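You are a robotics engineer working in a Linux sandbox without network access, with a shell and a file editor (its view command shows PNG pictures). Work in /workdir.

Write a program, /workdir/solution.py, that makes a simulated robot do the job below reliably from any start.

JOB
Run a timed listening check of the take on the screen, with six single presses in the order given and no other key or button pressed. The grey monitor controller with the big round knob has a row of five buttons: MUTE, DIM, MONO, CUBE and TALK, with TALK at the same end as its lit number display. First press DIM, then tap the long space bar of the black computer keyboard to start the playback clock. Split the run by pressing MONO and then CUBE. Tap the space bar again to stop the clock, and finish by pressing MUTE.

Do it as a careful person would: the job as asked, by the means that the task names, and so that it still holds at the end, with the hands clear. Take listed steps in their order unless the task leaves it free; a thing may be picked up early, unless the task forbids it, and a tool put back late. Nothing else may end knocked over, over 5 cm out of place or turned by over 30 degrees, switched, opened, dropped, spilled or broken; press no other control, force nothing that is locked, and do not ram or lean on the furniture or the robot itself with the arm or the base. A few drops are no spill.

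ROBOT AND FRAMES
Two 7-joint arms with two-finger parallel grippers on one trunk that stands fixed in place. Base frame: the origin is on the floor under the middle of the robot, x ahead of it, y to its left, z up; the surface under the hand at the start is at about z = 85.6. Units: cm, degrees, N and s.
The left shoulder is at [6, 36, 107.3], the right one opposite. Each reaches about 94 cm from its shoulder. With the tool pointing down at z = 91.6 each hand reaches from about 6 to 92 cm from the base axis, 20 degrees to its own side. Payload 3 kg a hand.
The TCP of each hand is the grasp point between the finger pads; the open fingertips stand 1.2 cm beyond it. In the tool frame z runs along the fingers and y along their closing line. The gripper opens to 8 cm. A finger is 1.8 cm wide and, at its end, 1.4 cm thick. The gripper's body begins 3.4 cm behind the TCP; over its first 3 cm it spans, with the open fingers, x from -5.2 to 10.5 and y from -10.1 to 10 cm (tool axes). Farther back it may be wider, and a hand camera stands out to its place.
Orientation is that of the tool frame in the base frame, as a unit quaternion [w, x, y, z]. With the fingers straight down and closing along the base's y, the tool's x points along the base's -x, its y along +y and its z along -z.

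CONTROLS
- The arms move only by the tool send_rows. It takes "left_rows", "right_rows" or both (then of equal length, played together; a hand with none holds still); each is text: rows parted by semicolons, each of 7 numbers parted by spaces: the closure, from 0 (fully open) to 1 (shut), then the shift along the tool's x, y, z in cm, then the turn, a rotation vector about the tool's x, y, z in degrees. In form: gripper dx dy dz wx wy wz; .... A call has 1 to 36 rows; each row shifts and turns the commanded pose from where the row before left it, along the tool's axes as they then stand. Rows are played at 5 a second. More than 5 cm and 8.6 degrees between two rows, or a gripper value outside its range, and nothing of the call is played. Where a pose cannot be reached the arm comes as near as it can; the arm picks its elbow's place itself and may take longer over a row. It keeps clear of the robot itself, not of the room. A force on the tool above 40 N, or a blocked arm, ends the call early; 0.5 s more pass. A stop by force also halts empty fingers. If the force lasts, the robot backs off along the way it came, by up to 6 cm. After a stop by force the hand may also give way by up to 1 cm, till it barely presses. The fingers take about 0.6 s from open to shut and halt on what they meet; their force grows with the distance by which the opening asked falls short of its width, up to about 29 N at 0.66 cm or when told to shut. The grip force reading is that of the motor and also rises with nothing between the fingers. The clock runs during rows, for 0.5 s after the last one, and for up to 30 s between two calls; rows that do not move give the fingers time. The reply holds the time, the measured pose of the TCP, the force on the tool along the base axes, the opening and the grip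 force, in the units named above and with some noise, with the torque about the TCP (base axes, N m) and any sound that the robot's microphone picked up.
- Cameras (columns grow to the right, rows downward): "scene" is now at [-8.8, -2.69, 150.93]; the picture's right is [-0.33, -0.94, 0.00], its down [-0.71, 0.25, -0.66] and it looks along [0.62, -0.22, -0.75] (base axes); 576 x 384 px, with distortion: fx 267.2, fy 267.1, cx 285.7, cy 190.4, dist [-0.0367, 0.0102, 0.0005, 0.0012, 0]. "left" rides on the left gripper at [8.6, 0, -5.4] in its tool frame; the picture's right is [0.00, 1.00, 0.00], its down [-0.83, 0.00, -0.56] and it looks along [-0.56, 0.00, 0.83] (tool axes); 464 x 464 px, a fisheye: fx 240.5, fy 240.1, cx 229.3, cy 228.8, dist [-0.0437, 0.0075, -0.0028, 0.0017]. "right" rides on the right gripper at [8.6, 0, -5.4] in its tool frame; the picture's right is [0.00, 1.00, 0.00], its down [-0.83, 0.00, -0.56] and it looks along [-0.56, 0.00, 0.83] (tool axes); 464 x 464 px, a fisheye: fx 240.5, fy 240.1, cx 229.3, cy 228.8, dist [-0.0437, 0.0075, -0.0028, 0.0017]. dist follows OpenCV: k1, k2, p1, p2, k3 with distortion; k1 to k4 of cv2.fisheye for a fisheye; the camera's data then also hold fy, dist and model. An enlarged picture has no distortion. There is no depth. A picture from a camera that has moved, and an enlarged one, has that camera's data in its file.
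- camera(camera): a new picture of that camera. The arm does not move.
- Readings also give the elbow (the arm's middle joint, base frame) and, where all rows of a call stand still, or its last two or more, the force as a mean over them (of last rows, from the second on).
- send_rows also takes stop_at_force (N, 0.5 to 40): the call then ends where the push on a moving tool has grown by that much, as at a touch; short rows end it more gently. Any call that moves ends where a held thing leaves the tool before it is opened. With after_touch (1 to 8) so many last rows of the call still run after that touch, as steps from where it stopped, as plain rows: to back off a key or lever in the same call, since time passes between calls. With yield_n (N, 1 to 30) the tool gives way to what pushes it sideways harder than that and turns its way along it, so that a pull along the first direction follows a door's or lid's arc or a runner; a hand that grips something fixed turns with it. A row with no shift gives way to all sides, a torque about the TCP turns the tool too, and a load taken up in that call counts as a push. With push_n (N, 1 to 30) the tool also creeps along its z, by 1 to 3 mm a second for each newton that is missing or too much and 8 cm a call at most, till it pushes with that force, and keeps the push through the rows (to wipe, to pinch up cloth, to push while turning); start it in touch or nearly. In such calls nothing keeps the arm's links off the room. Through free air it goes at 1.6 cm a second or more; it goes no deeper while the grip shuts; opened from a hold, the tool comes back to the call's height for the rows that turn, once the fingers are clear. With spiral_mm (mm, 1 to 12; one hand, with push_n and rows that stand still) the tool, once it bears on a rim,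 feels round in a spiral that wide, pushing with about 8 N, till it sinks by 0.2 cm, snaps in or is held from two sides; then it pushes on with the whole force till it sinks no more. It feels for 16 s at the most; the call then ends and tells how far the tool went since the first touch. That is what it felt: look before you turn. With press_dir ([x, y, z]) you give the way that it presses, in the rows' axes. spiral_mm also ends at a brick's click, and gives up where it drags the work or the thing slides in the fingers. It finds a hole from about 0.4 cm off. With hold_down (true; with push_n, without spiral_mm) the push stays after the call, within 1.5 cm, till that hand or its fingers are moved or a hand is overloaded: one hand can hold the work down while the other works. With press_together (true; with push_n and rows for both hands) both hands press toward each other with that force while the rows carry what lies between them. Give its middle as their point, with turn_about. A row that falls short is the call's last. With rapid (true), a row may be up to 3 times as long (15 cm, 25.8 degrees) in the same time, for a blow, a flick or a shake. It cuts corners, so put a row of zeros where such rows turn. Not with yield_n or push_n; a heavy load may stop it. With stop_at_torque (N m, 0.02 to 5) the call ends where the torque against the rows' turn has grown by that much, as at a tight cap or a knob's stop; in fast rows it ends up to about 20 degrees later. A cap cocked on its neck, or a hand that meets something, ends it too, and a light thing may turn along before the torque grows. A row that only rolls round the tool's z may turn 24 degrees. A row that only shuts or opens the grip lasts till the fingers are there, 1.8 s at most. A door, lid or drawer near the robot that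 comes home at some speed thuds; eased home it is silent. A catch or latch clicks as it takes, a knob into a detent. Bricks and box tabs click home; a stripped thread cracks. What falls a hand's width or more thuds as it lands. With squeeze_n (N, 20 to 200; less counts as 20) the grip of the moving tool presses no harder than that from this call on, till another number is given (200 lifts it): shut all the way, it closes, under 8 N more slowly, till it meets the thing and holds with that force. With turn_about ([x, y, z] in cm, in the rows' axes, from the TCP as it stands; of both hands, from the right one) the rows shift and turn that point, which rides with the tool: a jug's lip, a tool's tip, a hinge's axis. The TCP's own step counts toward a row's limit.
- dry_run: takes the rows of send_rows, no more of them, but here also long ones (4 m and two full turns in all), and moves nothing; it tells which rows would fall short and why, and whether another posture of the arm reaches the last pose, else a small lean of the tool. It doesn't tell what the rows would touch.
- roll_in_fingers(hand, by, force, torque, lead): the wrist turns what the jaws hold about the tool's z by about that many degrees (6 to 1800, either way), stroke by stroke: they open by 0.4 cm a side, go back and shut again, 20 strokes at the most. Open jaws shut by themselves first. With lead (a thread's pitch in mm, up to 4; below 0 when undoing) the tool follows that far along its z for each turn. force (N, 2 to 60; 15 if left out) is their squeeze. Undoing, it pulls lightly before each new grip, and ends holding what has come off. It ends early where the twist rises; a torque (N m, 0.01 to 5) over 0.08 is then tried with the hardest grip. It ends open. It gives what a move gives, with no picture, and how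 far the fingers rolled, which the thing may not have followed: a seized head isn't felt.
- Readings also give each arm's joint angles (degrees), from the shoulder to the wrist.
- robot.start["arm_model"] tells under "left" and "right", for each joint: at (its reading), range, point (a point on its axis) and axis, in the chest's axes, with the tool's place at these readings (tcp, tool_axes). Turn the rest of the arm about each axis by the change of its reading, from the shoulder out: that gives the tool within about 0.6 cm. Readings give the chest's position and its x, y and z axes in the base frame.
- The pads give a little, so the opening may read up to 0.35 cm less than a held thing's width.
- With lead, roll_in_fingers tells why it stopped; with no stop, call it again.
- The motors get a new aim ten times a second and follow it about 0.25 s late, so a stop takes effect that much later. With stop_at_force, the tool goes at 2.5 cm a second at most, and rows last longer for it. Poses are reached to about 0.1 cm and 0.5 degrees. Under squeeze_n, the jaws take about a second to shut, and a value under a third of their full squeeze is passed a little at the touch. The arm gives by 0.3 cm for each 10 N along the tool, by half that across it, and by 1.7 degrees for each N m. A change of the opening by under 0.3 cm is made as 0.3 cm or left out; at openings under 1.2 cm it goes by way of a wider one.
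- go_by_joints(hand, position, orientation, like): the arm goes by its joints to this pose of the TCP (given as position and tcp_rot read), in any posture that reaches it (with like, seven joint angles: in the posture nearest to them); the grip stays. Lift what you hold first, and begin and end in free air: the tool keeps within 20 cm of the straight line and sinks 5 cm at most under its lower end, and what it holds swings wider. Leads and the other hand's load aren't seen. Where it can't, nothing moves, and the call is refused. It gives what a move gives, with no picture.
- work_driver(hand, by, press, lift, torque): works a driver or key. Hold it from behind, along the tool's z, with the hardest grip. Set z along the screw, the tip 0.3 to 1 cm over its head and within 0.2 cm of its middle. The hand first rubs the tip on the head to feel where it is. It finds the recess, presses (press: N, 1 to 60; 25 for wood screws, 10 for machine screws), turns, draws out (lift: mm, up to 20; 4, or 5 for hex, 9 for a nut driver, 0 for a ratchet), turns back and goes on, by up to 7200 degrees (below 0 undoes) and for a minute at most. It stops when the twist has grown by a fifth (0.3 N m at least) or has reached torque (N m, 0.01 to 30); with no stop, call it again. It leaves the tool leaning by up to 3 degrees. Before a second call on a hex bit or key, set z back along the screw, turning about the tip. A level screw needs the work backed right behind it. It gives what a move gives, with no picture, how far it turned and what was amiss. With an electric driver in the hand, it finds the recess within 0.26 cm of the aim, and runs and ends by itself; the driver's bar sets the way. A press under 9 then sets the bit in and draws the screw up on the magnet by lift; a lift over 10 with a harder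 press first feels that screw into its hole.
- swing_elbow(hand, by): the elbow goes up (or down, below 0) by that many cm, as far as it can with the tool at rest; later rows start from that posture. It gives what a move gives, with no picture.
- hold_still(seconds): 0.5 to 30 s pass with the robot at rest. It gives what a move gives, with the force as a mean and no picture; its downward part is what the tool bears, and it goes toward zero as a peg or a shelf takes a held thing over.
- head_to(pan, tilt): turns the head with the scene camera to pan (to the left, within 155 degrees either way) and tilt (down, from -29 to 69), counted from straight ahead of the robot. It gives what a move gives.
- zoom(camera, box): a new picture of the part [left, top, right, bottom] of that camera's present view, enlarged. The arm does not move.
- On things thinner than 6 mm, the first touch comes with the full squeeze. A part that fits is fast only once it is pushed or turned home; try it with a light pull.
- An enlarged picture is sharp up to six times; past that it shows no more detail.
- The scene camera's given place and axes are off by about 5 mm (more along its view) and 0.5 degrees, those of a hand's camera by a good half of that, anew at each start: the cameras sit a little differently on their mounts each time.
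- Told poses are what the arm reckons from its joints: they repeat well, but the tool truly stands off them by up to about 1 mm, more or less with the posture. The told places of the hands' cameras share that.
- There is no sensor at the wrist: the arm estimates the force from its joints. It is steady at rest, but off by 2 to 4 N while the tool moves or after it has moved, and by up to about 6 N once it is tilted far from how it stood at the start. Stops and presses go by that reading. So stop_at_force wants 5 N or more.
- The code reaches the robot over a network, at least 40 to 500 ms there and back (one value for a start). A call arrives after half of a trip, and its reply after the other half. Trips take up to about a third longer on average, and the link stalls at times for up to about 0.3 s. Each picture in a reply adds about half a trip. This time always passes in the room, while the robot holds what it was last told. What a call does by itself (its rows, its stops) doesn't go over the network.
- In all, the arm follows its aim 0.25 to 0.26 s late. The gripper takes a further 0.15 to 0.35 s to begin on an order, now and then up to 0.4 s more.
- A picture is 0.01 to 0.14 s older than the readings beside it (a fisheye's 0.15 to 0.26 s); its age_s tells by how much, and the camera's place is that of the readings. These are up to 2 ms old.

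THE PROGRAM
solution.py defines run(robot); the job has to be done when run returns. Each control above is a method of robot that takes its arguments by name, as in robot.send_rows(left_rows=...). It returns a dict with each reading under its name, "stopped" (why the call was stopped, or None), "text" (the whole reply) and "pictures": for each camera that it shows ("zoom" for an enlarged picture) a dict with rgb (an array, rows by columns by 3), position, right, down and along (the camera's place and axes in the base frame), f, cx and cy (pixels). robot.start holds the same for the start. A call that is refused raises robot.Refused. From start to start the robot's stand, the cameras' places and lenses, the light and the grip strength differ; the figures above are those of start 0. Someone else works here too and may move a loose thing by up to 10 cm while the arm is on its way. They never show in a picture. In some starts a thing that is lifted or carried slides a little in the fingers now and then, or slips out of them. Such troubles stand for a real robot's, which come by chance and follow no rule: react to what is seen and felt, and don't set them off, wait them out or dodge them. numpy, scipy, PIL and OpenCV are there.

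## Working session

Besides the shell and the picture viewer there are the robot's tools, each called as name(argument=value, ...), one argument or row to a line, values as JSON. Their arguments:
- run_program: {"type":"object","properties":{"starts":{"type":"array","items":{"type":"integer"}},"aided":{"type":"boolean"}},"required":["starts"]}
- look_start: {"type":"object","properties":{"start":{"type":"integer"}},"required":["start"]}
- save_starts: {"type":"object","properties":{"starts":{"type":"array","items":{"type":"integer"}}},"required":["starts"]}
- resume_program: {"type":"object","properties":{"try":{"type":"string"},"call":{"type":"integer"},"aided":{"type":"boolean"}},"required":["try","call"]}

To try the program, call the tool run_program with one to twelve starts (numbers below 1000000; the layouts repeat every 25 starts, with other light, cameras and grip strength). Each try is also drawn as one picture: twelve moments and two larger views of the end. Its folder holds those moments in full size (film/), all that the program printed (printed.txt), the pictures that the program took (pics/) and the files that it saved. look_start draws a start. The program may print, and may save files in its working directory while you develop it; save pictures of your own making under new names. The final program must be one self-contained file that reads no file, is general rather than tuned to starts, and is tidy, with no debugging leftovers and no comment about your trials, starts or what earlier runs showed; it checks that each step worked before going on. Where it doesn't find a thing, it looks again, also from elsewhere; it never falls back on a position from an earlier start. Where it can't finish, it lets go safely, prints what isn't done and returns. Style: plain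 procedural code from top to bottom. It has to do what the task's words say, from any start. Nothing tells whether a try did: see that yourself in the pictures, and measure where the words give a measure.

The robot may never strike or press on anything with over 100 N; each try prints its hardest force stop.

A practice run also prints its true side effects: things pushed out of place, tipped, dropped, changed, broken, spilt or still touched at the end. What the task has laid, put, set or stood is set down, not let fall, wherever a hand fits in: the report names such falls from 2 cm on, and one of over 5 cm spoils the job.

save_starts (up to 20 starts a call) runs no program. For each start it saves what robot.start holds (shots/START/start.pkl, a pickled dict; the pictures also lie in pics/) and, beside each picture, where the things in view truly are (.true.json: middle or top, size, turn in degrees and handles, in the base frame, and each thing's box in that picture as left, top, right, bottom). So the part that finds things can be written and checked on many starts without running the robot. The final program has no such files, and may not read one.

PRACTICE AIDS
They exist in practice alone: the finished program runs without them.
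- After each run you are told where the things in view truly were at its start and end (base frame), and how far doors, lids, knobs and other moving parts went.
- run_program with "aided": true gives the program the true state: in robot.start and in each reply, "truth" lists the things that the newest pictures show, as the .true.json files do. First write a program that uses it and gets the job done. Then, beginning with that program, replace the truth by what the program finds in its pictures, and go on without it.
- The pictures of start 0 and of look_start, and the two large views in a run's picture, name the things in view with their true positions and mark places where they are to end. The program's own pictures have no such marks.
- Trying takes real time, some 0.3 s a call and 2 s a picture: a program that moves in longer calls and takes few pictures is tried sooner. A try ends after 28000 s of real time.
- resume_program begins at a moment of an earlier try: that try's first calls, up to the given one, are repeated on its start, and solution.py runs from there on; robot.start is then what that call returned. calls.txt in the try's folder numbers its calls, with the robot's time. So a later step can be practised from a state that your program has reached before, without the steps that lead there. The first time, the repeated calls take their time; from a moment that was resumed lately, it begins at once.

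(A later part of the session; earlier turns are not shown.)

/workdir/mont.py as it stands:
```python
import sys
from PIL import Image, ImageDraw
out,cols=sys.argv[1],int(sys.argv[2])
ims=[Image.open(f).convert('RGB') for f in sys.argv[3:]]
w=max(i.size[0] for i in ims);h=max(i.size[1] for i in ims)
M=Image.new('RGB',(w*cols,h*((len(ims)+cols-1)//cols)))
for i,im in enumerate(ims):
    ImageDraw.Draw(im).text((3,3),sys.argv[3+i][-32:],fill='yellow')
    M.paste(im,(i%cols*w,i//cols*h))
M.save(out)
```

run_program(
  starts=[0,1,2,3,4,5,6,7],
  aided=true,
)

```text
start 0: the program crashed; ended at 646 s after 526 calls; force stops 1, the hardest at 44 N; side effects: none; picture: runs/042_start0/film.png
truly, at the start (base frame, cm): dim button middle [36.7, 6.3, 89.4], slid to -0.0 (shut 0.0, open 0.2); Space key middle [53.7, -24.0, 87.3], slid to -0.0 (shut 0.0, open 0.3); mono button middle [36.7, 3.9, 89.4], slid to -0.0 (shut 0.0, open 0.2); cube button middle [36.7, 1.5, 89.4], slid to -0.0 (shut 0.0, open 0.2); mute button middle [36.7, 8.7, 89.4], slid to -0.0 (shut 0.0, open 0.2); upper equaliser input knob middle [74.5, -15.5, 109.4], turned to 0.0 degrees (shut -135.0, open 135.0); power sequencer amp button middle [75.2, 20.6, 108.8], slid to -0.0 (shut 0.0, open 0.2); power sequencer valve button middle [75.2, 22.7, 108.8], slid to -0.0 (shut 0.0, open 0.2); upper equaliser gain knob middle [74.5, -23.7, 109.5], turned to -68.0 degrees (shut -135.0, open 135.0); power sequencer rack button middle [75.2, 24.8, 108.8], slid to -0.0 (shut 0.0, open 0.2); upper equaliser line button middle [75.2, -18.5, 108.8], slid to -0.0 (shut 0.0, open 0.2); upper equaliser phase button middle [75.2, -20.2, 108.8], slid to -0.0 (shut 0.0, open 0.2); power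 sequencer desk button middle [75.2, 26.9, 108.8], slid to -0.0 (shut 0.0, open 0.2); lower equaliser input knob middle [74.5, -15.5, 105.2], turned to -68.0 degrees (shut -135.0, open 135.0); lower equaliser gain knob middle [74.5, -23.7, 105.1], turned to 0.0 degrees (shut -135.0, open 135.0); upper equaliser low knob middle [74.5, -27.7, 109.4], turned to 0.0 degrees (shut -135.0, open 135.0)
truly, at the end (base frame, cm): dim button middle [36.7, 6.3, 89.4], slid to -0.0 (shut 0.0, open 0.2); Space key middle [53.7, -24.0, 87.3], slid to -0.0 (shut 0.0, open 0.3); mono button middle [36.7, 3.9, 89.4], slid to -0.0 (shut 0.0, open 0.2); cube button middle [36.7, 1.5, 89.4], slid to -0.0 (shut 0.0, open 0.2); mute button middle [36.7, 8.7, 89.4], slid to -0.0 (shut 0.0, open 0.2); B key middle [55.6, -23.7, 87.3], slid to -0.0 (shut 0.0, open 0.3); N key middle [55.6, -25.6, 87.3], slid to -0.0 (shut 0.0, open 0.3); H key middle [57.5, -24.6, 87.3], slid to -0.0 (shut 0.0, open 0.3); G key middle [57.4, -22.7, 87.3], slid to -0.0 (shut 0.0, open 0.3); V key middle [55.5, -21.8, 87.3], slid to -0.0 (shut 0.0, open 0.3); J key middle [57.5, -26.5, 87.3], slid to -0.0 (shut 0.0, open 0.3); M key middle [55.6, -27.5, 87.3], slid to -0.0 (shut 0.0, open 0.3); F key middle [57.4, -20.9, 87.3], slid to -0.0 (shut 0.0, open 0.3); Y key middle [59.3, -24.1, 87.3], slid to -0.0 (shut 0.0, open 0.3); T key middle [59.3, -22.2, 87.3], slid to -0.0 (shut 0.0, open 0.3); C key middle [55.5, -20.0, 87.3], slid to -0.0 (shut 0.0, open 0.3)
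truly, parts that move: dim button slides from 0 (shut) to 2 (open) mm: -0 at the start, -0 to 2 on the way, -0 at the end; Space key slides from 0 (shut) to 3 (open) mm: -0 at the start, -0 to -0 on the way, -0 at the end; mono button slides from 0 (shut) to 2 (open) mm: -0 at the start, -0 to -0 on the way, -0 at the end; cube button slides from 0 (shut) to 2 (open) mm: -0 at the start, -0 to -0 on the way, -0 at the end; mute button slides from 0 (shut) to 2 (open) mm: -0 at the start, -0 to -0 on the way, -0 at the end; upper equaliser input knob turns from -135 (shut) to 135 (open) degrees: 0 at the start, 0 to 0 on the way, 0 at the end; power sequencer amp button slides from 0 (shut) to 2 (open) mm: -0 at the start, -0 to -0 on the way, -0 at the end; power sequencer valve button slides from 0 (shut) to 2 (open) mm: -0 at the start, -0 to -0 on the way, -0 at the end
Traceback (most recent call last):
  File "solution.py", line 460, in run
    key = find_key(robot, name)
  File "solution.py", line 389, in find_key
    middle, yaw = middle_and_yaw(go_over(robot, KEYBOARD))
                                 ~~~~~~~^^^^^^^^^^^^^^^^^
  File "solution.py", line 335, in go_over
    raise Unfinished('the %s could not be measured' % device['name'])
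<run_path>.Unfinished: the keyboard could not be measured

start 1: the program ran to its end; ended at 4519 s after 3348 calls; force stops 22, the hardest at 43 N; side effects: none; picture: runs/042_start1/film.png
truly, at the start (base frame, cm): dim button middle [41.7, 11.3, 89.4], slid to -0.0 (shut 0.0, open 0.2); Space key middle [58.7, -19.0, 87.3], slid to -0.0 (shut 0.0, open 0.3); mono button middle [41.7, 8.9, 89.4], slid to -0.0 (shut 0.0, open 0.2); cube button middle [41.7, 6.5, 89.4], slid to -0.0 (shut 0.0, open 0.2); mute button middle [41.7, 13.7, 89.4], slid to -0.0 (shut 0.0, open 0.2); upper equaliser input knob middle [79.5, -10.5, 109.4], turned to 0.0 degrees (shut -135.0, open 135.0); upper equaliser gain knob middle [79.5, -18.7, 109.5], turned to -68.0 degrees (shut -135.0, open 135.0); upper equaliser phase button middle [80.2, -15.2, 108.8], slid to -0.0 (shut 0.0, open 0.2); upper equaliser line button middle [80.2, -13.5, 108.8], slid to -0.0 (shut 0.0, open 0.2); upper equaliser low knob middle [79.5, -22.7, 109.4], turned to 0.0 degrees (shut -135.0, open 135.0); lower equaliser input knob middle [79.5, -10.5, 105.2], turned to -68.0 degrees (shut -135.0, open 135.0); lower equaliser gain knob middle [79.5, -18.7, 105.1], turned to 0.0 degrees (shut -135.0, open 135.0); lower equaliser phase button middle [80.2, -15.2, 104.6], slid to -0.0 (shut 0.0, open 0.2); lower equaliser low knob middle [79.5, -22.7, 105.1], turned to 68.0 degrees (shut -135.0, open 135.0); upper equaliser mid knob middle [79.5, -26.7, 109.4], turned to 0.0 degrees (shut -135.0, open 135.0); main volume knob middle [47.9, 9.3, 91.2], turned to -68.0 degrees (shut -135.0, open 135.0)
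truly, at the end (base frame, cm): dim button middle [41.7, 11.4, 89.4], slid to -0.0 (shut 0.0, open 0.2); Space key middle [58.9, -18.9, 87.3], slid to -0.0 (shut 0.0, open 0.3); mono button middle [41.7, 9.0, 89.4], slid to -0.0 (shut 0.0, open 0.2); cube button middle [41.7, 6.6, 89.4], slid to -0.0 (shut 0.0, open 0.2); mute button middle [41.7, 13.8, 89.4], slid to -0.0 (shut 0.0, open 0.2); main volume knob middle [47.9, 9.3, 91.2], turned to -68.0 degrees (shut -135.0, open 135.0); talk button middle [41.7, 4.2, 89.4], slid to -0.0 (shut 0.0, open 0.2); monitor controller middle [47.1, 8.9, 88.5], turned -90.0 degrees; pick tin middle [47.5, 24.5, 86.7], turned -90.0 degrees; guitar pick middle [44.0, 51.7, 85.7], turned 10.0 degrees; spare valve middle [56.3, 37.7, 91.7], turned -86.0 degrees; valve stand middle [56.5, 35.0, 87.0], turned -86.0 degrees; front valve middle [65.5, 49.3, 94.7], turned -90.0 degrees; Ctrl key middle [58.6, -7.2, 87.3], slid to -0.0 (shut 0.0, open 0.3); Fn key middle [58.7, -9.5, 87.3], slid to -0.0 (shut 0.0, open 0.3); Shift key middle [60.5, -8.1, 87.3], slid to -0.0 (shut 0.0, open 0.3)
truly, parts that move: dim button slides from 0 (shut) to 2 (open) mm: -0 at the start, -0 to 2 on the way, -0 at the end; Space key slides from 0 (shut) to 3 (open) mm: -0 at the start, -0 to 3.1 on the way, -0 at the end; mono button slides from 0 (shut) to 2 (open) mm: -0 at the start, -0 to 2 on the way, -0 at the end; cube button slides from 0 (shut) to 2 (open) mm: -0 at the start, -0 to 2 on the way, -0 at the end; mute button slides from 0 (shut) to 2 (open) mm: -0 at the start, -0 to 2 on the way, -0 at the end; upper equaliser input knob turns from -135 (shut) to 135 (open) degrees: 0 at the start, 0 to 0 on the way, 0 at the end; upper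 equaliser gain knob turns from -135 (shut) to 135 (open) degrees: -68 at the start, -68 to -68 on the way, -68 at the end; upper equaliser phase button slides from 0 (shut) to 2 (open) mm: -0 at the start, -0 to -0 on the way, -0 at the end
corner [-0.9    2.805  1.2  ]
147 [('DIM', ('std', (0.65,))), ('DIM', ('std', (0.65,))), ('space bar', ('corner', (0.7,))), ('space bar', ('std', (0.7,))), ('space bar', ('std', (0.35, 0.35))), ('space bar', ('std', (0.35, 0.35))), ('space bar', ('corner', (0.7,))), ('space bar', ('std', (0.35, 0.35))), ('MUTE', ('std', (0.3, 0.3))), ('MUTE', ('std', (0.65,)))]

start 2: the program ran to its end; ended at 4114 s after 3353 calls; force stops 39, the hardest at 47 N; side effects: none; picture: runs/042_start2/film.png
truly, at the start (base frame, cm): dim button middle [36.7, 11.3, 89.4], slid to -0.0 (shut 0.0, open 0.2); Space key middle [53.7, -19.0, 87.3], slid to -0.0 (shut 0.0, open 0.3); mono button middle [36.7, 8.9, 89.4], slid to -0.0 (shut 0.0, open 0.2); cube button middle [36.7, 6.5, 89.4], slid to -0.0 (shut 0.0, open 0.2); mute button middle [36.7, 13.7, 89.4], slid to -0.0 (shut 0.0, open 0.2); power sequencer valve button middle [75.2, 27.8, 108.8], slid to -0.0 (shut 0.0, open 0.2); power sequencer rack button middle [75.2, 29.9, 108.8], slid to -0.0 (shut 0.0, open 0.2); power sequencer amp button middle [75.2, 25.7, 108.8], slid to -0.0 (shut 0.0, open 0.2); power sequencer desk button middle [75.2, 32.0, 108.8], slid to -0.0 (shut 0.0, open 0.2); power sequencer main button middle [75.2, 34.1, 108.8], slid to -0.0 (shut 0.0, open 0.2); audio interface pad button middle [75.2, 33.0, 105.7], slid to -0.0 (shut 0.0, open 0.2); audio interface tone button middle [75.2, 34.7, 105.7], slid to -0.0 (shut 0.0, open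 0.2); audio interface meter button middle [75.2, 33.0, 103.8], slid to -0.0 (shut 0.0, open 0.2); audio interface link button middle [75.2, 34.7, 103.8], slid to -0.0 (shut 0.0, open 0.2); audio interface gain knob middle [74.5, 37.4, 105.0], turned to 0.0 degrees (shut -135.0, open 135.0); upper preamp trim knob middle [74.5, 34.0, 100.3], turned to 0.0 degrees (shut -135.0, open 135.0)
truly, at the end (base frame, cm): dim button middle [36.7, 11.4, 89.4], slid to -0.0 (shut 0.0, open 0.2); Space key middle [53.9, -18.9, 87.3], slid to -0.0 (shut 0.0, open 0.3); mono button middle [36.7, 9.0, 89.4], slid to -0.0 (shut 0.0, open 0.2); cube button middle [36.7, 6.6, 89.4], slid to -0.0 (shut 0.0, open 0.2); mute button middle [36.7, 13.8, 89.4], slid to -0.0 (shut 0.0, open 0.2); main volume knob middle [42.8, 9.3, 91.2], turned to -68.0 degrees (shut -135.0, open 135.0); talk button middle [36.7, 4.2, 89.4], slid to -0.0 (shut 0.0, open 0.2); monitor controller middle [42.1, 8.9, 88.5], turned -90.0 degrees; pick tin middle [42.5, 24.5, 86.7], turned -90.0 degrees; spare valve middle [51.3, 37.7, 91.7], turned -86.0 degrees; guitar pick middle [39.0, 51.7, 85.7], turned 10.0 degrees; front valve middle [60.5, 49.3, 94.7], turned -90.0 degrees; valve stand middle [51.5, 35.0, 87.0], turned -86.0 degrees; Ctrl key middle [53.6, -7.2, 87.3], slid to -0.0 (shut 0.0, open 0.3); valve amplifier volume knob middle [62.5, 44.7, 88.4], turned to -135.0 degrees (shut -135.0, open 135.0); valve amplifier middle [65.0, 52.1, 92.1], turned -90.0 degrees
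truly, parts that move: dim button slides from 0 (shut) to 2 (open) mm: -0 at the start, -0 to 2 on the way, -0 at the end; Space key slides from 0 (shut) to 3 (open) mm: -0 at the start, -0 to 3.1 on the way, -0 at the end; mono button slides from 0 (shut) to 2 (open) mm: -0 at the start, -0 to 2 on the way, -0 at the end; cube button slides from 0 (shut) to 2 (open) mm: -0 at the start, -0 to 2 on the way, -0 at the end; mute button slides from 0 (shut) to 2 (open) mm: -0 at the start, -0 to 2 on the way, -0 at the end; power sequencer valve button slides from 0 (shut) to 2 (open) mm: -0 at the start, -0 to -0 on the way, -0 at the end; power sequencer rack button slides from 0 (shut) to 2 (open) mm: -0 at the start, -0 to -0 on the way, -0 at the end; power sequencer amp button slides from 0 (shut) to 2 (open) mm: -0 at the start, -0 to -0 on the way, -0 at the end
corner [-0.9    2.785  1.2  ]
147 [('space bar', ('std', (0.7,))), ('space bar', ('corner', (0.7,))), ('space bar', ('std', (0.35, 0.35))), ('space bar', ('std', (0.35, 0.35))), ('space bar', ('std', (0.35, 0.35))), ('space bar', ('std', (0.7,))), ('space bar', ('std', (0.7,))), ('MONO', ('std', (0.65,))), ('MUTE', ('std', (0.65,))), ('MUTE', ('std', (0.65,))), ('MUTE', ('std', (0.65,)))]

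start 3: the program ran to its end; ended at 4242 s after 3386 calls; force stops 46, the hardest at 48 N; side effects: none; picture: runs/042_start3/film.png
truly, at the start (base frame, cm): dim button middle [36.7, 6.3, 89.4], slid to -0.0 (shut 0.0, open 0.2); Space key middle [53.7, -24.0, 87.3], slid to -0.0 (shut 0.0, open 0.3); mono button middle [36.7, 3.9, 89.4], slid to -0.0 (shut 0.0, open 0.2); cube button middle [36.7, 1.5, 89.4], slid to -0.0 (shut 0.0, open 0.2); mute button middle [36.7, 8.7, 89.4], slid to -0.0 (shut 0.0, open 0.2); power sequencer rack button middle [75.2, 24.8, 108.8], slid to -0.0 (shut 0.0, open 0.2); power sequencer desk button middle [75.2, 26.9, 108.8], slid to -0.0 (shut 0.0, open 0.2); power sequencer valve button middle [75.2, 22.7, 108.8], slid to -0.0 (shut 0.0, open 0.2); power sequencer main button middle [75.2, 29.0, 108.8], slid to -0.0 (shut 0.0, open 0.2); audio interface pad button middle [75.2, 27.9, 105.7], slid to -0.0 (shut 0.0, open 0.2); power sequencer amp button middle [75.2, 20.6, 108.8], slid to -0.0 (shut 0.0, open 0.2); audio interface tone button middle [75.2, 29.6, 105.7], slid to -0.0 (shut 0.0, open 0.2); audio interface meter button middle [75.2, 27.9, 103.8], slid to -0.0 (shut 0.0, open 0.2); audio interface link button middle [75.2, 29.6, 103.8], slid to -0.0 (shut 0.0, open 0.2); audio interface gain knob middle [74.5, 32.4, 105.0], turned to 0.0 degrees (shut -135.0, open 135.0); upper preamp trim knob middle [74.5, 29.0, 100.3], turned to 0.0 degrees (shut -135.0, open 135.0)
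truly, at the end (base frame, cm): dim button middle [36.7, 6.4, 89.4], slid to -0.0 (shut 0.0, open 0.2); Space key middle [53.8, -24.0, 87.3], slid to -0.0 (shut 0.0, open 0.3); mono button middle [36.7, 4.0, 89.4], slid to -0.0 (shut 0.0, open 0.2); cube button middle [36.7, 1.6, 89.4], slid to -0.0 (shut 0.0, open 0.2); mute button middle [36.7, 8.8, 89.4], slid to -0.0 (shut 0.0, open 0.2); main volume knob middle [42.9, 4.4, 91.2], turned to -68.0 degrees (shut -135.0, open 135.0); talk button middle [36.7, -0.8, 89.4], slid to -0.0 (shut 0.0, open 0.2); monitor controller middle [42.1, 4.0, 88.5], turned -90.0 degrees; pick tin middle [42.5, 19.5, 86.7], turned -90.0 degrees; guitar pick middle [39.0, 46.7, 85.7], turned 10.0 degrees; front valve middle [60.5, 44.3, 94.7], turned -90.0 degrees; spare valve middle [51.3, 32.7, 91.7], turned -86.0 degrees; valve stand middle [51.5, 30.0, 87.0], turned -86.0 degrees; Ctrl key middle [53.5, -12.2, 87.3], slid to -0.0 (shut 0.0, open 0.3); valve amplifier middle [65.0, 47.1, 92.1], turned -90.0 degrees; rear valve middle [68.5, 44.3, 94.7], turned -90.0 degrees
truly, parts that move: dim button slides from 0 (shut) to 2 (open) mm: -0 at the start, -0 to 2 on the way, -0 at the end; Space key slides from 0 (shut) to 3 (open) mm: -0 at the start, -0 to 3.1 on the way, -0 at the end; mono button slides from 0 (shut) to 2 (open) mm: -0 at the start, -0 to 2 on the way, -0 at the end; cube button slides from 0 (shut) to 2 (open) mm: -0 at the start, -0 to 2 on the way, -0 at the end; mute button slides from 0 (shut) to 2 (open) mm: -0 at the start, -0 to 2 on the way, -0 at the end; power sequencer rack button slides from 0 (shut) to 2 (open) mm: -0 at the start, -0 to -0 on the way, -0 at the end; power sequencer desk button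 slides from 0 (shut) to 2 (open) mm: -0 at the start, -0 to -0 on the way, -0 at the end; power sequencer valve button slides from 0 (shut) to 2 (open) mm: -0 at the start, -0 to -0 on the way, -0 at the end
corner [-0.9    2.785  1.2  ]
147 [('DIM', ('std', (0.5,))), ('DIM', ('std', (0.65,))), ('DIM', ('std', (0.65,))), ('space bar', ('std', (0.7,))), ('space bar', ('std', (0.35, 0.35))), ('space bar', ('std', (0.7,))), ('space bar', ('std', (0.7,))), ('MONO', ('std', (0.5,))), ('MONO', ('std', (0.65,))), ('MONO', ('std', (0.65,))), ('MONO', ('std', (0.3, 0.3))), ('MUTE', ('std', (0.65,))), ('MUTE', ('std', (0.65,)))]

start 4: the program ran to its end; ended at 4097 s after 3367 calls; force stops 28, the hardest at 47 N; side effects: none; picture: runs/042_start4/film.png
truly, at the start (base frame, cm): dim button middle [41.7, 11.3, 89.4], slid to -0.0 (shut 0.0, open 0.2); Space key middle [58.7, -19.0, 87.3], slid to -0.0 (shut 0.0, open 0.3); mono button middle [41.7, 8.9, 89.4], slid to -0.0 (shut 0.0, open 0.2); cube button middle [41.7, 6.5, 89.4], slid to -0.0 (shut 0.0, open 0.2); mute button middle [41.7, 13.7, 89.4], slid to -0.0 (shut 0.0, open 0.2); spare valve middle [56.3, 37.7, 91.7], turned -86.0 degrees; valve stand middle [56.5, 35.0, 87.0], turned -86.0 degrees; power sequencer desk button middle [80.2, 31.9, 108.8], slid to -0.0 (shut 0.0, open 0.2); power sequencer rack button middle [80.2, 29.8, 108.8], slid to -0.0 (shut 0.0, open 0.2); power sequencer main button middle [80.2, 34.0, 108.8], slid to -0.0 (shut 0.0, open 0.2); power sequencer valve button middle [80.2, 27.7, 108.8], slid to -0.0 (shut 0.0, open 0.2); audio interface pad button middle [80.2, 32.9, 105.7], slid to -0.0 (shut 0.0, open 0.2); power sequencer amp button middle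 [80.2, 25.6, 108.8], slid to -0.0 (shut 0.0, open 0.2); audio interface tone button middle [80.2, 34.6, 105.7], slid to -0.0 (shut 0.0, open 0.2); audio interface gain knob middle [79.5, 37.4, 105.0], turned to 0.0 degrees (shut -135.0, open 135.0); audio interface meter button middle [80.2, 32.9, 103.8], slid to -0.0 (shut 0.0, open 0.2)
truly, at the end (base frame, cm): dim button middle [41.7, 11.4, 89.4], slid to -0.0 (shut 0.0, open 0.2); Space key middle [58.8, -18.9, 87.3], slid to -0.0 (shut 0.0, open 0.3); mono button middle [41.7, 9.0, 89.4], slid to -0.0 (shut 0.0, open 0.2); cube button middle [41.7, 6.6, 89.4], slid to -0.0 (shut 0.0, open 0.2); mute button middle [41.7, 13.8, 89.4], slid to -0.0 (shut 0.0, open 0.2); main volume knob middle [47.9, 9.4, 91.2], turned to -68.0 degrees (shut -135.0, open 135.0); talk button middle [41.7, 4.2, 89.4], slid to -0.0 (shut 0.0, open 0.2); monitor controller middle [47.1, 9.0, 88.5], turned -90.0 degrees; pick tin middle [47.5, 24.5, 86.7], turned -90.0 degrees; guitar pick middle [44.0, 51.7, 85.7], turned 10.0 degrees; spare valve middle [56.3, 37.7, 91.7], turned -86.0 degrees; valve stand middle [56.5, 35.0, 87.0], turned -86.0 degrees; front valve middle [65.5, 49.3, 94.7], turned -90.0 degrees; Ctrl key middle [58.6, -7.2, 87.3], slid to -0.0 (shut 0.0, open 0.3); Fn key middle [58.6, -9.5, 87.3], slid to -0.0 (shut 0.0, open 0.3); Shift key middle [60.5, -8.1, 87.3], slid to -0.0 (shut 0.0, open 0.3)
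truly, parts that move: dim button slides from 0 (shut) to 2 (open) mm: -0 at the start, -0 to 2 on the way, -0 at the end; Space key slides from 0 (shut) to 3 (open) mm: -0 at the start, -0 to 3.1 on the way, -0 at the end; mono button slides from 0 (shut) to 2 (open) mm: -0 at the start, -0 to 2 on the way, -0 at the end; cube button slides from 0 (shut) to 2 (open) mm: -0 at the start, -0 to 2 on the way, -0 at the end; mute button slides from 0 (shut) to 2 (open) mm: -0 at the start, -0 to 2 on the way, -0 at the end; power sequencer desk button slides from 0 (shut) to 2 (open) mm: -0 at the start, -0 to -0 on the way, -0 at the end; power sequencer rack button slides from 0 (shut) to 2 (open) mm: -0 at the start, -0 to -0 on the way, -0 at the end; power sequencer main button slides from 0 (shut) to 2 (open) mm: -0 at the start, -0 to -0 on the way, -0 at the end
corner [-0.9    2.825  1.2  ]
147 [('DIM', ('std', (0.65,))), ('space bar', ('std', (0.35, 0.35))), ('space bar', ('std', (0.7,))), ('space bar', ('std', (0.35, 0.35))), ('space bar', ('std', (0.35, 0.35))), ('space bar', ('corner', (0.7,))), ('space bar', ('std', (0.35, 0.35))), ('space bar', ('std', (0.7,))), ('space bar', ('std', (0.35, 0.35))), ('space bar', ('std', (0.35, 0.35))), ('space bar', ('std', (0.35, 0.35))), ('space bar', ('std', (0.7,))), ('space bar', ('std', (0.35, 0.35))), ('MONO', ('std', (0.65,))), ('MONO', ('std', (0.3, 0.3)))]

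start 5: the program ran to its end; ended at 4398 s after 3344 calls; force stops 33, the hardest at 44 N; side effects: none; picture: runs/042_start5/film.png
truly, at the start (base frame, cm): dim button middle [36.7, 11.3, 89.4], slid to -0.0 (shut 0.0, open 0.2); Space key middle [53.7, -19.0, 87.3], slid to -0.0 (shut 0.0, open 0.3); mono button middle [36.7, 8.9, 89.4], slid to -0.0 (shut 0.0, open 0.2); cube button middle [36.7, 6.5, 89.4], slid to -0.0 (shut 0.0, open 0.2); mute button middle [36.7, 13.7, 89.4], slid to -0.0 (shut 0.0, open 0.2); upper equaliser low knob middle [74.5, -22.7, 109.4], turned to 0.0 degrees (shut -135.0, open 135.0); upper equaliser mid knob middle [74.5, -26.7, 109.4], turned to 0.0 degrees (shut -135.0, open 135.0); upper equaliser gain knob middle [74.5, -18.7, 109.5], turned to -68.0 degrees (shut -135.0, open 135.0); lower equaliser low knob middle [74.5, -22.7, 105.1], turned to 68.0 degrees (shut -135.0, open 135.0); lower equaliser mid knob middle [74.5, -26.7, 105.1], turned to 0.0 degrees (shut -135.0, open 135.0); lower equaliser gain knob middle [74.5, -18.7, 105.1], turned to 0.0 degrees (shut -135.0, open 135.0); upper equaliser high knob middle [74.5, -30.7, 109.4], turned to 0.0 degrees (shut -135.0, open 135.0); lower equaliser high knob middle [74.5, -30.7, 105.2], turned to -68.0 degrees (shut -135.0, open 135.0); upper equaliser phase button middle [75.2, -15.2, 108.8], slid to -0.0 (shut 0.0, open 0.2); compressor link button middle [75.2, -23.8, 100.6], slid to -0.0 (shut 0.0, open 0.2); left compressor output knob middle [74.5, -19.8, 100.6], turned to 40.0 degrees (shut -135.0, open 135.0)
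truly, at the end (base frame, cm): dim button middle [36.7, 11.4, 89.4], slid to -0.0 (shut 0.0, open 0.2); Space key middle [53.8, -18.9, 87.3], slid to -0.0 (shut 0.0, open 0.3); mono button middle [36.7, 9.0, 89.4], slid to -0.0 (shut 0.0, open 0.2); cube button middle [36.7, 6.6, 89.4], slid to -0.0 (shut 0.0, open 0.2); mute button middle [36.7, 13.8, 89.4], slid to -0.0 (shut 0.0, open 0.2); main volume knob middle [42.9, 9.3, 91.2], turned to -68.0 degrees (shut -135.0, open 135.0); talk button middle [36.7, 4.2, 89.4], slid to -0.0 (shut 0.0, open 0.2); monitor controller middle [42.1, 8.9, 88.5], turned -90.0 degrees; pick tin middle [42.5, 24.5, 86.7], turned -90.0 degrees; spare valve middle [51.3, 37.7, 91.7], turned -86.0 degrees; guitar pick middle [39.0, 51.7, 85.7], turned 10.0 degrees; front valve middle [60.5, 49.3, 94.7], turned -90.0 degrees; valve stand middle [51.5, 35.0, 87.0], turned -86.0 degrees; Ctrl key middle [53.5, -7.2, 87.3], slid to -0.0 (shut 0.0, open 0.3); valve amplifier volume knob middle [62.5, 44.7, 88.4], turned to -135.0 degrees (shut -135.0, open 135.0); valve amplifier middle [65.0, 52.1, 92.1], turned -90.0 degrees
truly, parts that move: dim button slides from 0 (shut) to 2 (open) mm: -0 at the start, -0 to 2 on the way, -0 at the end; Space key slides from 0 (shut) to 3 (open) mm: -0 at the start, -0 to 3.1 on the way, -0 at the end; mono button slides from 0 (shut) to 2 (open) mm: -0 at the start, -0 to 2 on the way, -0 at the end; cube button slides from 0 (shut) to 2 (open) mm: -0 at the start, -0 to 2 on the way, -0 at the end; mute button slides from 0 (shut) to 2 (open) mm: -0 at the start, -0 to 2 on the way, -0 at the end; upper equaliser low knob turns from -135 (shut) to 135 (open) degrees: 0 at the start, 0 to 0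 on the way, 0 at the end; upper equaliser mid knob turns from -135 (shut) to 135 (open) degrees: 0 at the start, 0 to 0 on the way, 0 at the end; upper equaliser gain knob turns from -135 (shut) to 135 (open) degrees: -68 at the start, -68 to -68 on the way, -68 at the end
corner [-0.9   2.81  1.2 ]
147 [('DIM', ('std', (0.65,))), ('space bar', ('std', (0.7,))), ('space bar', ('std', (0.35, 0.35))), ('space bar', ('std', (0.7,))), ('space bar', ('std', (0.35, 0.35))), ('space bar', ('std', (0.7,))), ('space bar', ('corner', (0.7,))), ('space bar', ('std', (0.35, 0.35))), ('space bar', ('std', (0.35, 0.35))), ('space bar', ('std', (0.7,))), ('MONO', ('std', (0.65,))), ('MONO', ('std', (0.65,))), ('MONO', ('std', (0.65,))), ('MUTE', ('std', (0.3, 0.3)))]

start 6: the program ran to its end; ended at 4395 s after 3349 calls; force stops 28, the hardest at 46 N; side effects: none; picture: runs/042_start6/film.png
truly, at the start (base frame, cm): dim button middle [36.7, 6.3, 89.4], slid to -0.0 (shut 0.0, open 0.2); Space key middle [53.7, -24.0, 87.3], slid to -0.0 (shut 0.0, open 0.3); mono button middle [36.7, 3.9, 89.4], slid to -0.0 (shut 0.0, open 0.2); cube button middle [36.7, 1.5, 89.4], slid to -0.0 (shut 0.0, open 0.2); mute button middle [36.7, 8.7, 89.4], slid to -0.0 (shut 0.0, open 0.2); power sequencer main button middle [75.2, 29.1, 108.8], slid to -0.0 (shut 0.0, open 0.2); power sequencer desk button middle [75.2, 27.0, 108.8], slid to -0.0 (shut 0.0, open 0.2); power sequencer rack button middle [75.2, 24.9, 108.8], slid to -0.0 (shut 0.0, open 0.2); power sequencer valve button middle [75.2, 22.8, 108.8], slid to -0.0 (shut 0.0, open 0.2); audio interface pad button middle [75.2, 28.0, 105.7], slid to -0.0 (shut 0.0, open 0.2); audio interface tone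 button middle [75.2, 29.7, 105.7], slid to -0.0 (shut 0.0, open 0.2); audio interface gain knob middle [74.5, 32.4, 105.0], turned to 0.0 degrees (shut -135.0, open 135.0); power sequencer amp button middle [75.2, 20.6, 108.8], slid to -0.0 (shut 0.0, open 0.2); audio interface meter button middle [75.2, 28.0, 103.8], slid to -0.0 (shut 0.0, open 0.2); audio interface link button middle [75.2, 29.7, 103.8], slid to -0.0 (shut 0.0, open 0.2); upper equaliser gain knob middle [74.5, -23.7, 109.5], turned to -68.0 degrees (shut -135.0, open 135.0)
truly, at the end (base frame, cm): dim button middle [36.7, 6.4, 89.4], slid to -0.0 (shut 0.0, open 0.2); Space key middle [53.8, -23.9, 87.3], slid to -0.0 (shut 0.0, open 0.3); mono button middle [36.7, 4.0, 89.4], slid to -0.0 (shut 0.0, open 0.2); cube button middle [36.7, 1.6, 89.4], slid to -0.0 (shut 0.0, open 0.2); mute button middle [36.7, 8.8, 89.4], slid to -0.0 (shut 0.0, open 0.2); main volume knob middle [42.9, 4.3, 91.2], turned to -68.0 degrees (shut -135.0, open 135.0); talk button middle [36.7, -0.8, 89.4], slid to -0.0 (shut 0.0, open 0.2); monitor controller middle [42.1, 3.9, 88.5], turned -90.0 degrees; pick tin middle [42.5, 19.5, 86.7], turned -90.0 degrees; guitar pick middle [39.0, 46.7, 85.7], turned 10.0 degrees; front valve middle [60.5, 44.3, 94.7], turned -90.0 degrees; spare valve middle [51.3, 32.7, 91.7], turned -86.0 degrees; valve stand middle [51.5, 30.0, 87.0], turned -86.0 degrees; Ctrl key middle [53.6, -12.2, 87.3], slid to -0.0 (shut 0.0, open 0.3); valve amplifier middle [65.0, 47.1, 92.1], turned -90.0 degrees; rear valve middle [68.5, 44.3, 94.7], turned -90.0 degrees
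truly, parts that move: dim button slides from 0 (shut) to 2 (open) mm: -0 at the start, -0 to 2 on the way, -0 at the end; Space key slides from 0 (shut) to 3 (open) mm: -0 at the start, -0 to 3.1 on the way, -0 at the end; mono button slides from 0 (shut) to 2 (open) mm: -0 at the start, -0 to 2 on the way, -0 at the end; cube button slides from 0 (shut) to 2 (open) mm: -0 at the start, -0 to 2 on the way, -0 at the end; mute button slides from 0 (shut) to 2 (open) mm: -0 at the start, -0 to 2 on the way, -0 at the end; power sequencer main button slides from 0 (shut) to 2 (open) mm: -0 at the start, -0 to -0 on the way, -0 at the end; power sequencer desk button slides from 0 (shut) to 2 (open) mm: -0 at the start, -0 to -0 on the way, -0 at the end; power sequencer rack button slides from 0 (shut) to 2 (open) mm: -0 at the start, -0 to -0 on the way, -0 at the end
corner [-0.9    2.805  1.2  ]
147 [('DIM', ('std', (0.65,))), ('DIM', ('std', (0.65,))), ('space bar', ('std', (0.35, 0.35))), ('space bar', ('std', (0.35, 0.35))), ('space bar', ('std', (0.7,))), ('space bar', ('std', (0.35, 0.35))), ('space bar', ('std', (0.7,))), ('MONO', ('std', (0.3, 0.3))), ('CUBE', ('std', (0.65,))), ('CUBE', ('std', (0.3, 0.3)))]

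start 7: the program ran to its end; ended at 4998 s after 3342 calls; force stops 26, the hardest at 43 N; side effects: none; picture: runs/042_start7/film.png
truly, at the start (base frame, cm): dim button middle [41.7, 11.3, 89.4], slid to -0.0 (shut 0.0, open 0.2); Space key middle [58.7, -19.0, 87.3], slid to -0.0 (shut 0.0, open 0.3); mono button middle [41.7, 8.9, 89.4], slid to -0.0 (shut 0.0, open 0.2); cube button middle [41.7, 6.5, 89.4], slid to -0.0 (shut 0.0, open 0.2); mute button middle [41.7, 13.7, 89.4], slid to -0.0 (shut 0.0, open 0.2); spare valve middle [56.3, 37.7, 91.7], turned -86.0 degrees; power sequencer desk button middle [80.2, 31.9, 108.8], slid to -0.0 (shut 0.0, open 0.2); power sequencer rack button middle [80.2, 29.8, 108.8], slid to -0.0 (shut 0.0, open 0.2); power sequencer main button middle [80.2, 34.0, 108.8], slid to -0.0 (shut 0.0, open 0.2); power sequencer valve button middle [80.2, 27.7, 108.8], slid to -0.0 (shut 0.0, open 0.2); audio interface pad button middle [80.2, 32.9, 105.7], slid to -0.0 (shut 0.0, open 0.2); audio interface tone button middle [80.2, 34.6, 105.7], slid to -0.0 (shut 0.0, open 0.2); valve stand middle [56.5, 35.0, 87.0], turned -86.0 degrees; audio interface gain knob middle [79.5, 37.4, 105.0], turned to 0.0 degrees (shut -135.0, open 135.0); power sequencer amp button middle [80.2, 25.6, 108.8], slid to -0.0 (shut 0.0, open 0.2); audio interface meter button middle [80.2, 32.9, 103.8], slid to -0.0 (shut 0.0, open 0.2)
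truly, at the end (base frame, cm): dim button middle [41.7, 11.4, 89.4], slid to -0.0 (shut 0.0, open 0.2); Space key middle [58.8, -18.9, 87.3], slid to -0.0 (shut 0.0, open 0.3); mono button middle [41.7, 9.0, 89.4], slid to -0.0 (shut 0.0, open 0.2); cube button middle [41.7, 6.6, 89.4], slid to -0.0 (shut 0.0, open 0.2); mute button middle [41.7, 13.8, 89.4], slid to -0.0 (shut 0.0, open 0.2); main volume knob middle [47.9, 9.4, 91.2], turned to -68.0 degrees (shut -135.0, open 135.0); talk button middle [41.7, 4.2, 89.4], slid to -0.0 (shut 0.0, open 0.2); monitor controller middle [47.1, 9.0, 88.5], turned -90.0 degrees; pick tin middle [47.5, 24.5, 86.7], turned -90.0 degrees; guitar pick middle [44.0, 51.7, 85.7], turned 10.0 degrees; spare valve middle [56.3, 37.7, 91.7], turned -86.0 degrees; valve stand middle [56.5, 35.0, 87.0], turned -86.0 degrees; front valve middle [65.5, 49.3, 94.7], turned -90.0 degrees; Ctrl key middle [58.6, -7.2, 87.3], slid to -0.0 (shut 0.0, open 0.3); Fn key middle [58.6, -9.5, 87.3], slid to -0.0 (shut 0.0, open 0.3); Shift key middle [60.5, -8.1, 87.3], slid to -0.0 (shut 0.0, open 0.3)
truly, parts that move: dim button slides from 0 (shut) to 2 (open) mm: -0 at the start, -0 to 2 on the way, -0 at the end; Space key slides from 0 (shut) to 3 (open) mm: -0 at the start, -0 to 3.1 on the way, -0 at the end; mono button slides from 0 (shut) to 2 (open) mm: -0 at the start, -0 to 2 on the way, -0 at the end; cube button slides from 0 (shut) to 2 (open) mm: -0 at the start, -0 to 2 on the way, -0 at the end; mute button slides from 0 (shut) to 2 (open) mm: -0 at the start, -0 to 2 on the way, -0 at the end; power sequencer desk button slides from 0 (shut) to 2 (open) mm: -0 at the start, -0 to -0 on the way, -0 at the end; power sequencer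 rack button slides from 0 (shut) to 2 (open) mm: -0 at the start, -0 to -0 on the way, -0 at the end; power sequencer main button slides from 0 (shut) to 2 (open) mm: -0 at the start, -0 to -0 on the way, -0 at the end
corner [-0.9   2.77  1.2 ]
147 [('DIM', ('std', (0.65,))), ('DIM', ('std', (0.65,))), ('space bar', ('std', (0.35, 0.35))), ('space bar', ('std', (0.35, 0.35))), ('space bar', ('corner', (0.7,))), ('space bar', ('std', (0.35, 0.35))), ('space bar', ('std', (0.7,))), ('space bar', ('std', (0.35, 0.35))), ('space bar', ('std', (0.7,))), ('MONO', ('std', (0.65,))), ('MONO', ('std', (0.65,))), ('MUTE', ('std', (0.3, 0.3))), ('MUTE', ('std', (0.65,)))]
```

```bash
cd /workdir && cp main.py solution.py; ls runs/042_start0/pics | grep png | tail -42 | tr '\n' ' '; tail -62 runs/042_start0/calls.txt | tr '\n' ';'; python mont.py /tmp/m.png 5 $(ls runs/042_start0/pics/*.png | tail -20)
```

```text
159_zoom.png 183_zoom.png 207_zoom.png 235_zoom.png 257_zoom.png 281_zoom.png 301_zoom.png 323_zoom.png 346_zoom.png 367_zoom.png 390_zoom.png 412_zoom.png 433_zoom.png 454_zoom.png 477_zoom.png 498_zoom.png 519_zoom.png 523_scene.png 525_zoom.png 527_zoom.png 529_zoom.png 531_zoom.png 534_scene.png 536_zoom.png 538_zoom.png 540_zoom.png 542_zoom.png 545_scene.png 547_zoom.png 549_zoom.png 551_zoom.png 553_zoom.png 556_scene.png 558_zoom.png 560_zoom.png 562_zoom.png 564_zoom.png 567_scene.png 569_zoom.png 571_zoom.png 573_zoom.png 575_zoom.png 465 574.0 s send_rows;466 575.0 s send_rows;467 576.6 s send_rows;468 577.8 s send_rows;469 578.6 s send_rows;470 580.4 s send_rows;471 580.5 s zoom;472 583.9 s send_rows;473 585.0 s head_to;474 585.1 s camera;475 589.4 s send_rows;476 589.5 s zoom;477 591.4 s send_rows;478 591.7 s zoom;479 593.2 s send_rows;480 593.3 s zoom;481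 594.5 s send_rows;482 594.6 s zoom;483 596.9 s send_rows;484 598.0 s head_to;485 598.1 s camera;486 602.5 s send_rows;487 602.5 s zoom;488 604.5 s send_rows;489 604.6 s zoom;490 606.1 s send_rows;491 606.2 s zoom;492 607.5 s send_rows;493 607.5 s zoom;494 609.9 s send_rows;495 611.0 s head_to;496 611.1 s camera;497 615.3 s send_rows;498 615.5 s zoom;499 617.4 s send_rows;500 617.5 s zoom;501 619.0 s send_rows;502 619.1 s zoom;503 620.2 s send_rows;504 620.3 s zoom;505 622.6 s send_rows;506 623.8 s head_to;507 623.8 s camera;508 628.1 s send_rows;509 628.2 s zoom;510 630.1 s send_rows;511 630.2 s zoom;512 631.7 s send_rows;513 631.8 s zoom;514 633.0 s send_rows;515 633.0 s zoom;516 635.4 s send_rows;517 636.5 s head_to;518 636.6 s camera;519 640.8 s send_rows;520 641.0 s zoom;521 642.9 s send_rows;522 643.0 s zoom;523 644.5 s send_rows;524 644.6 s zoom;525 645.7 s send_rows;526 645.8 s zoom;
```

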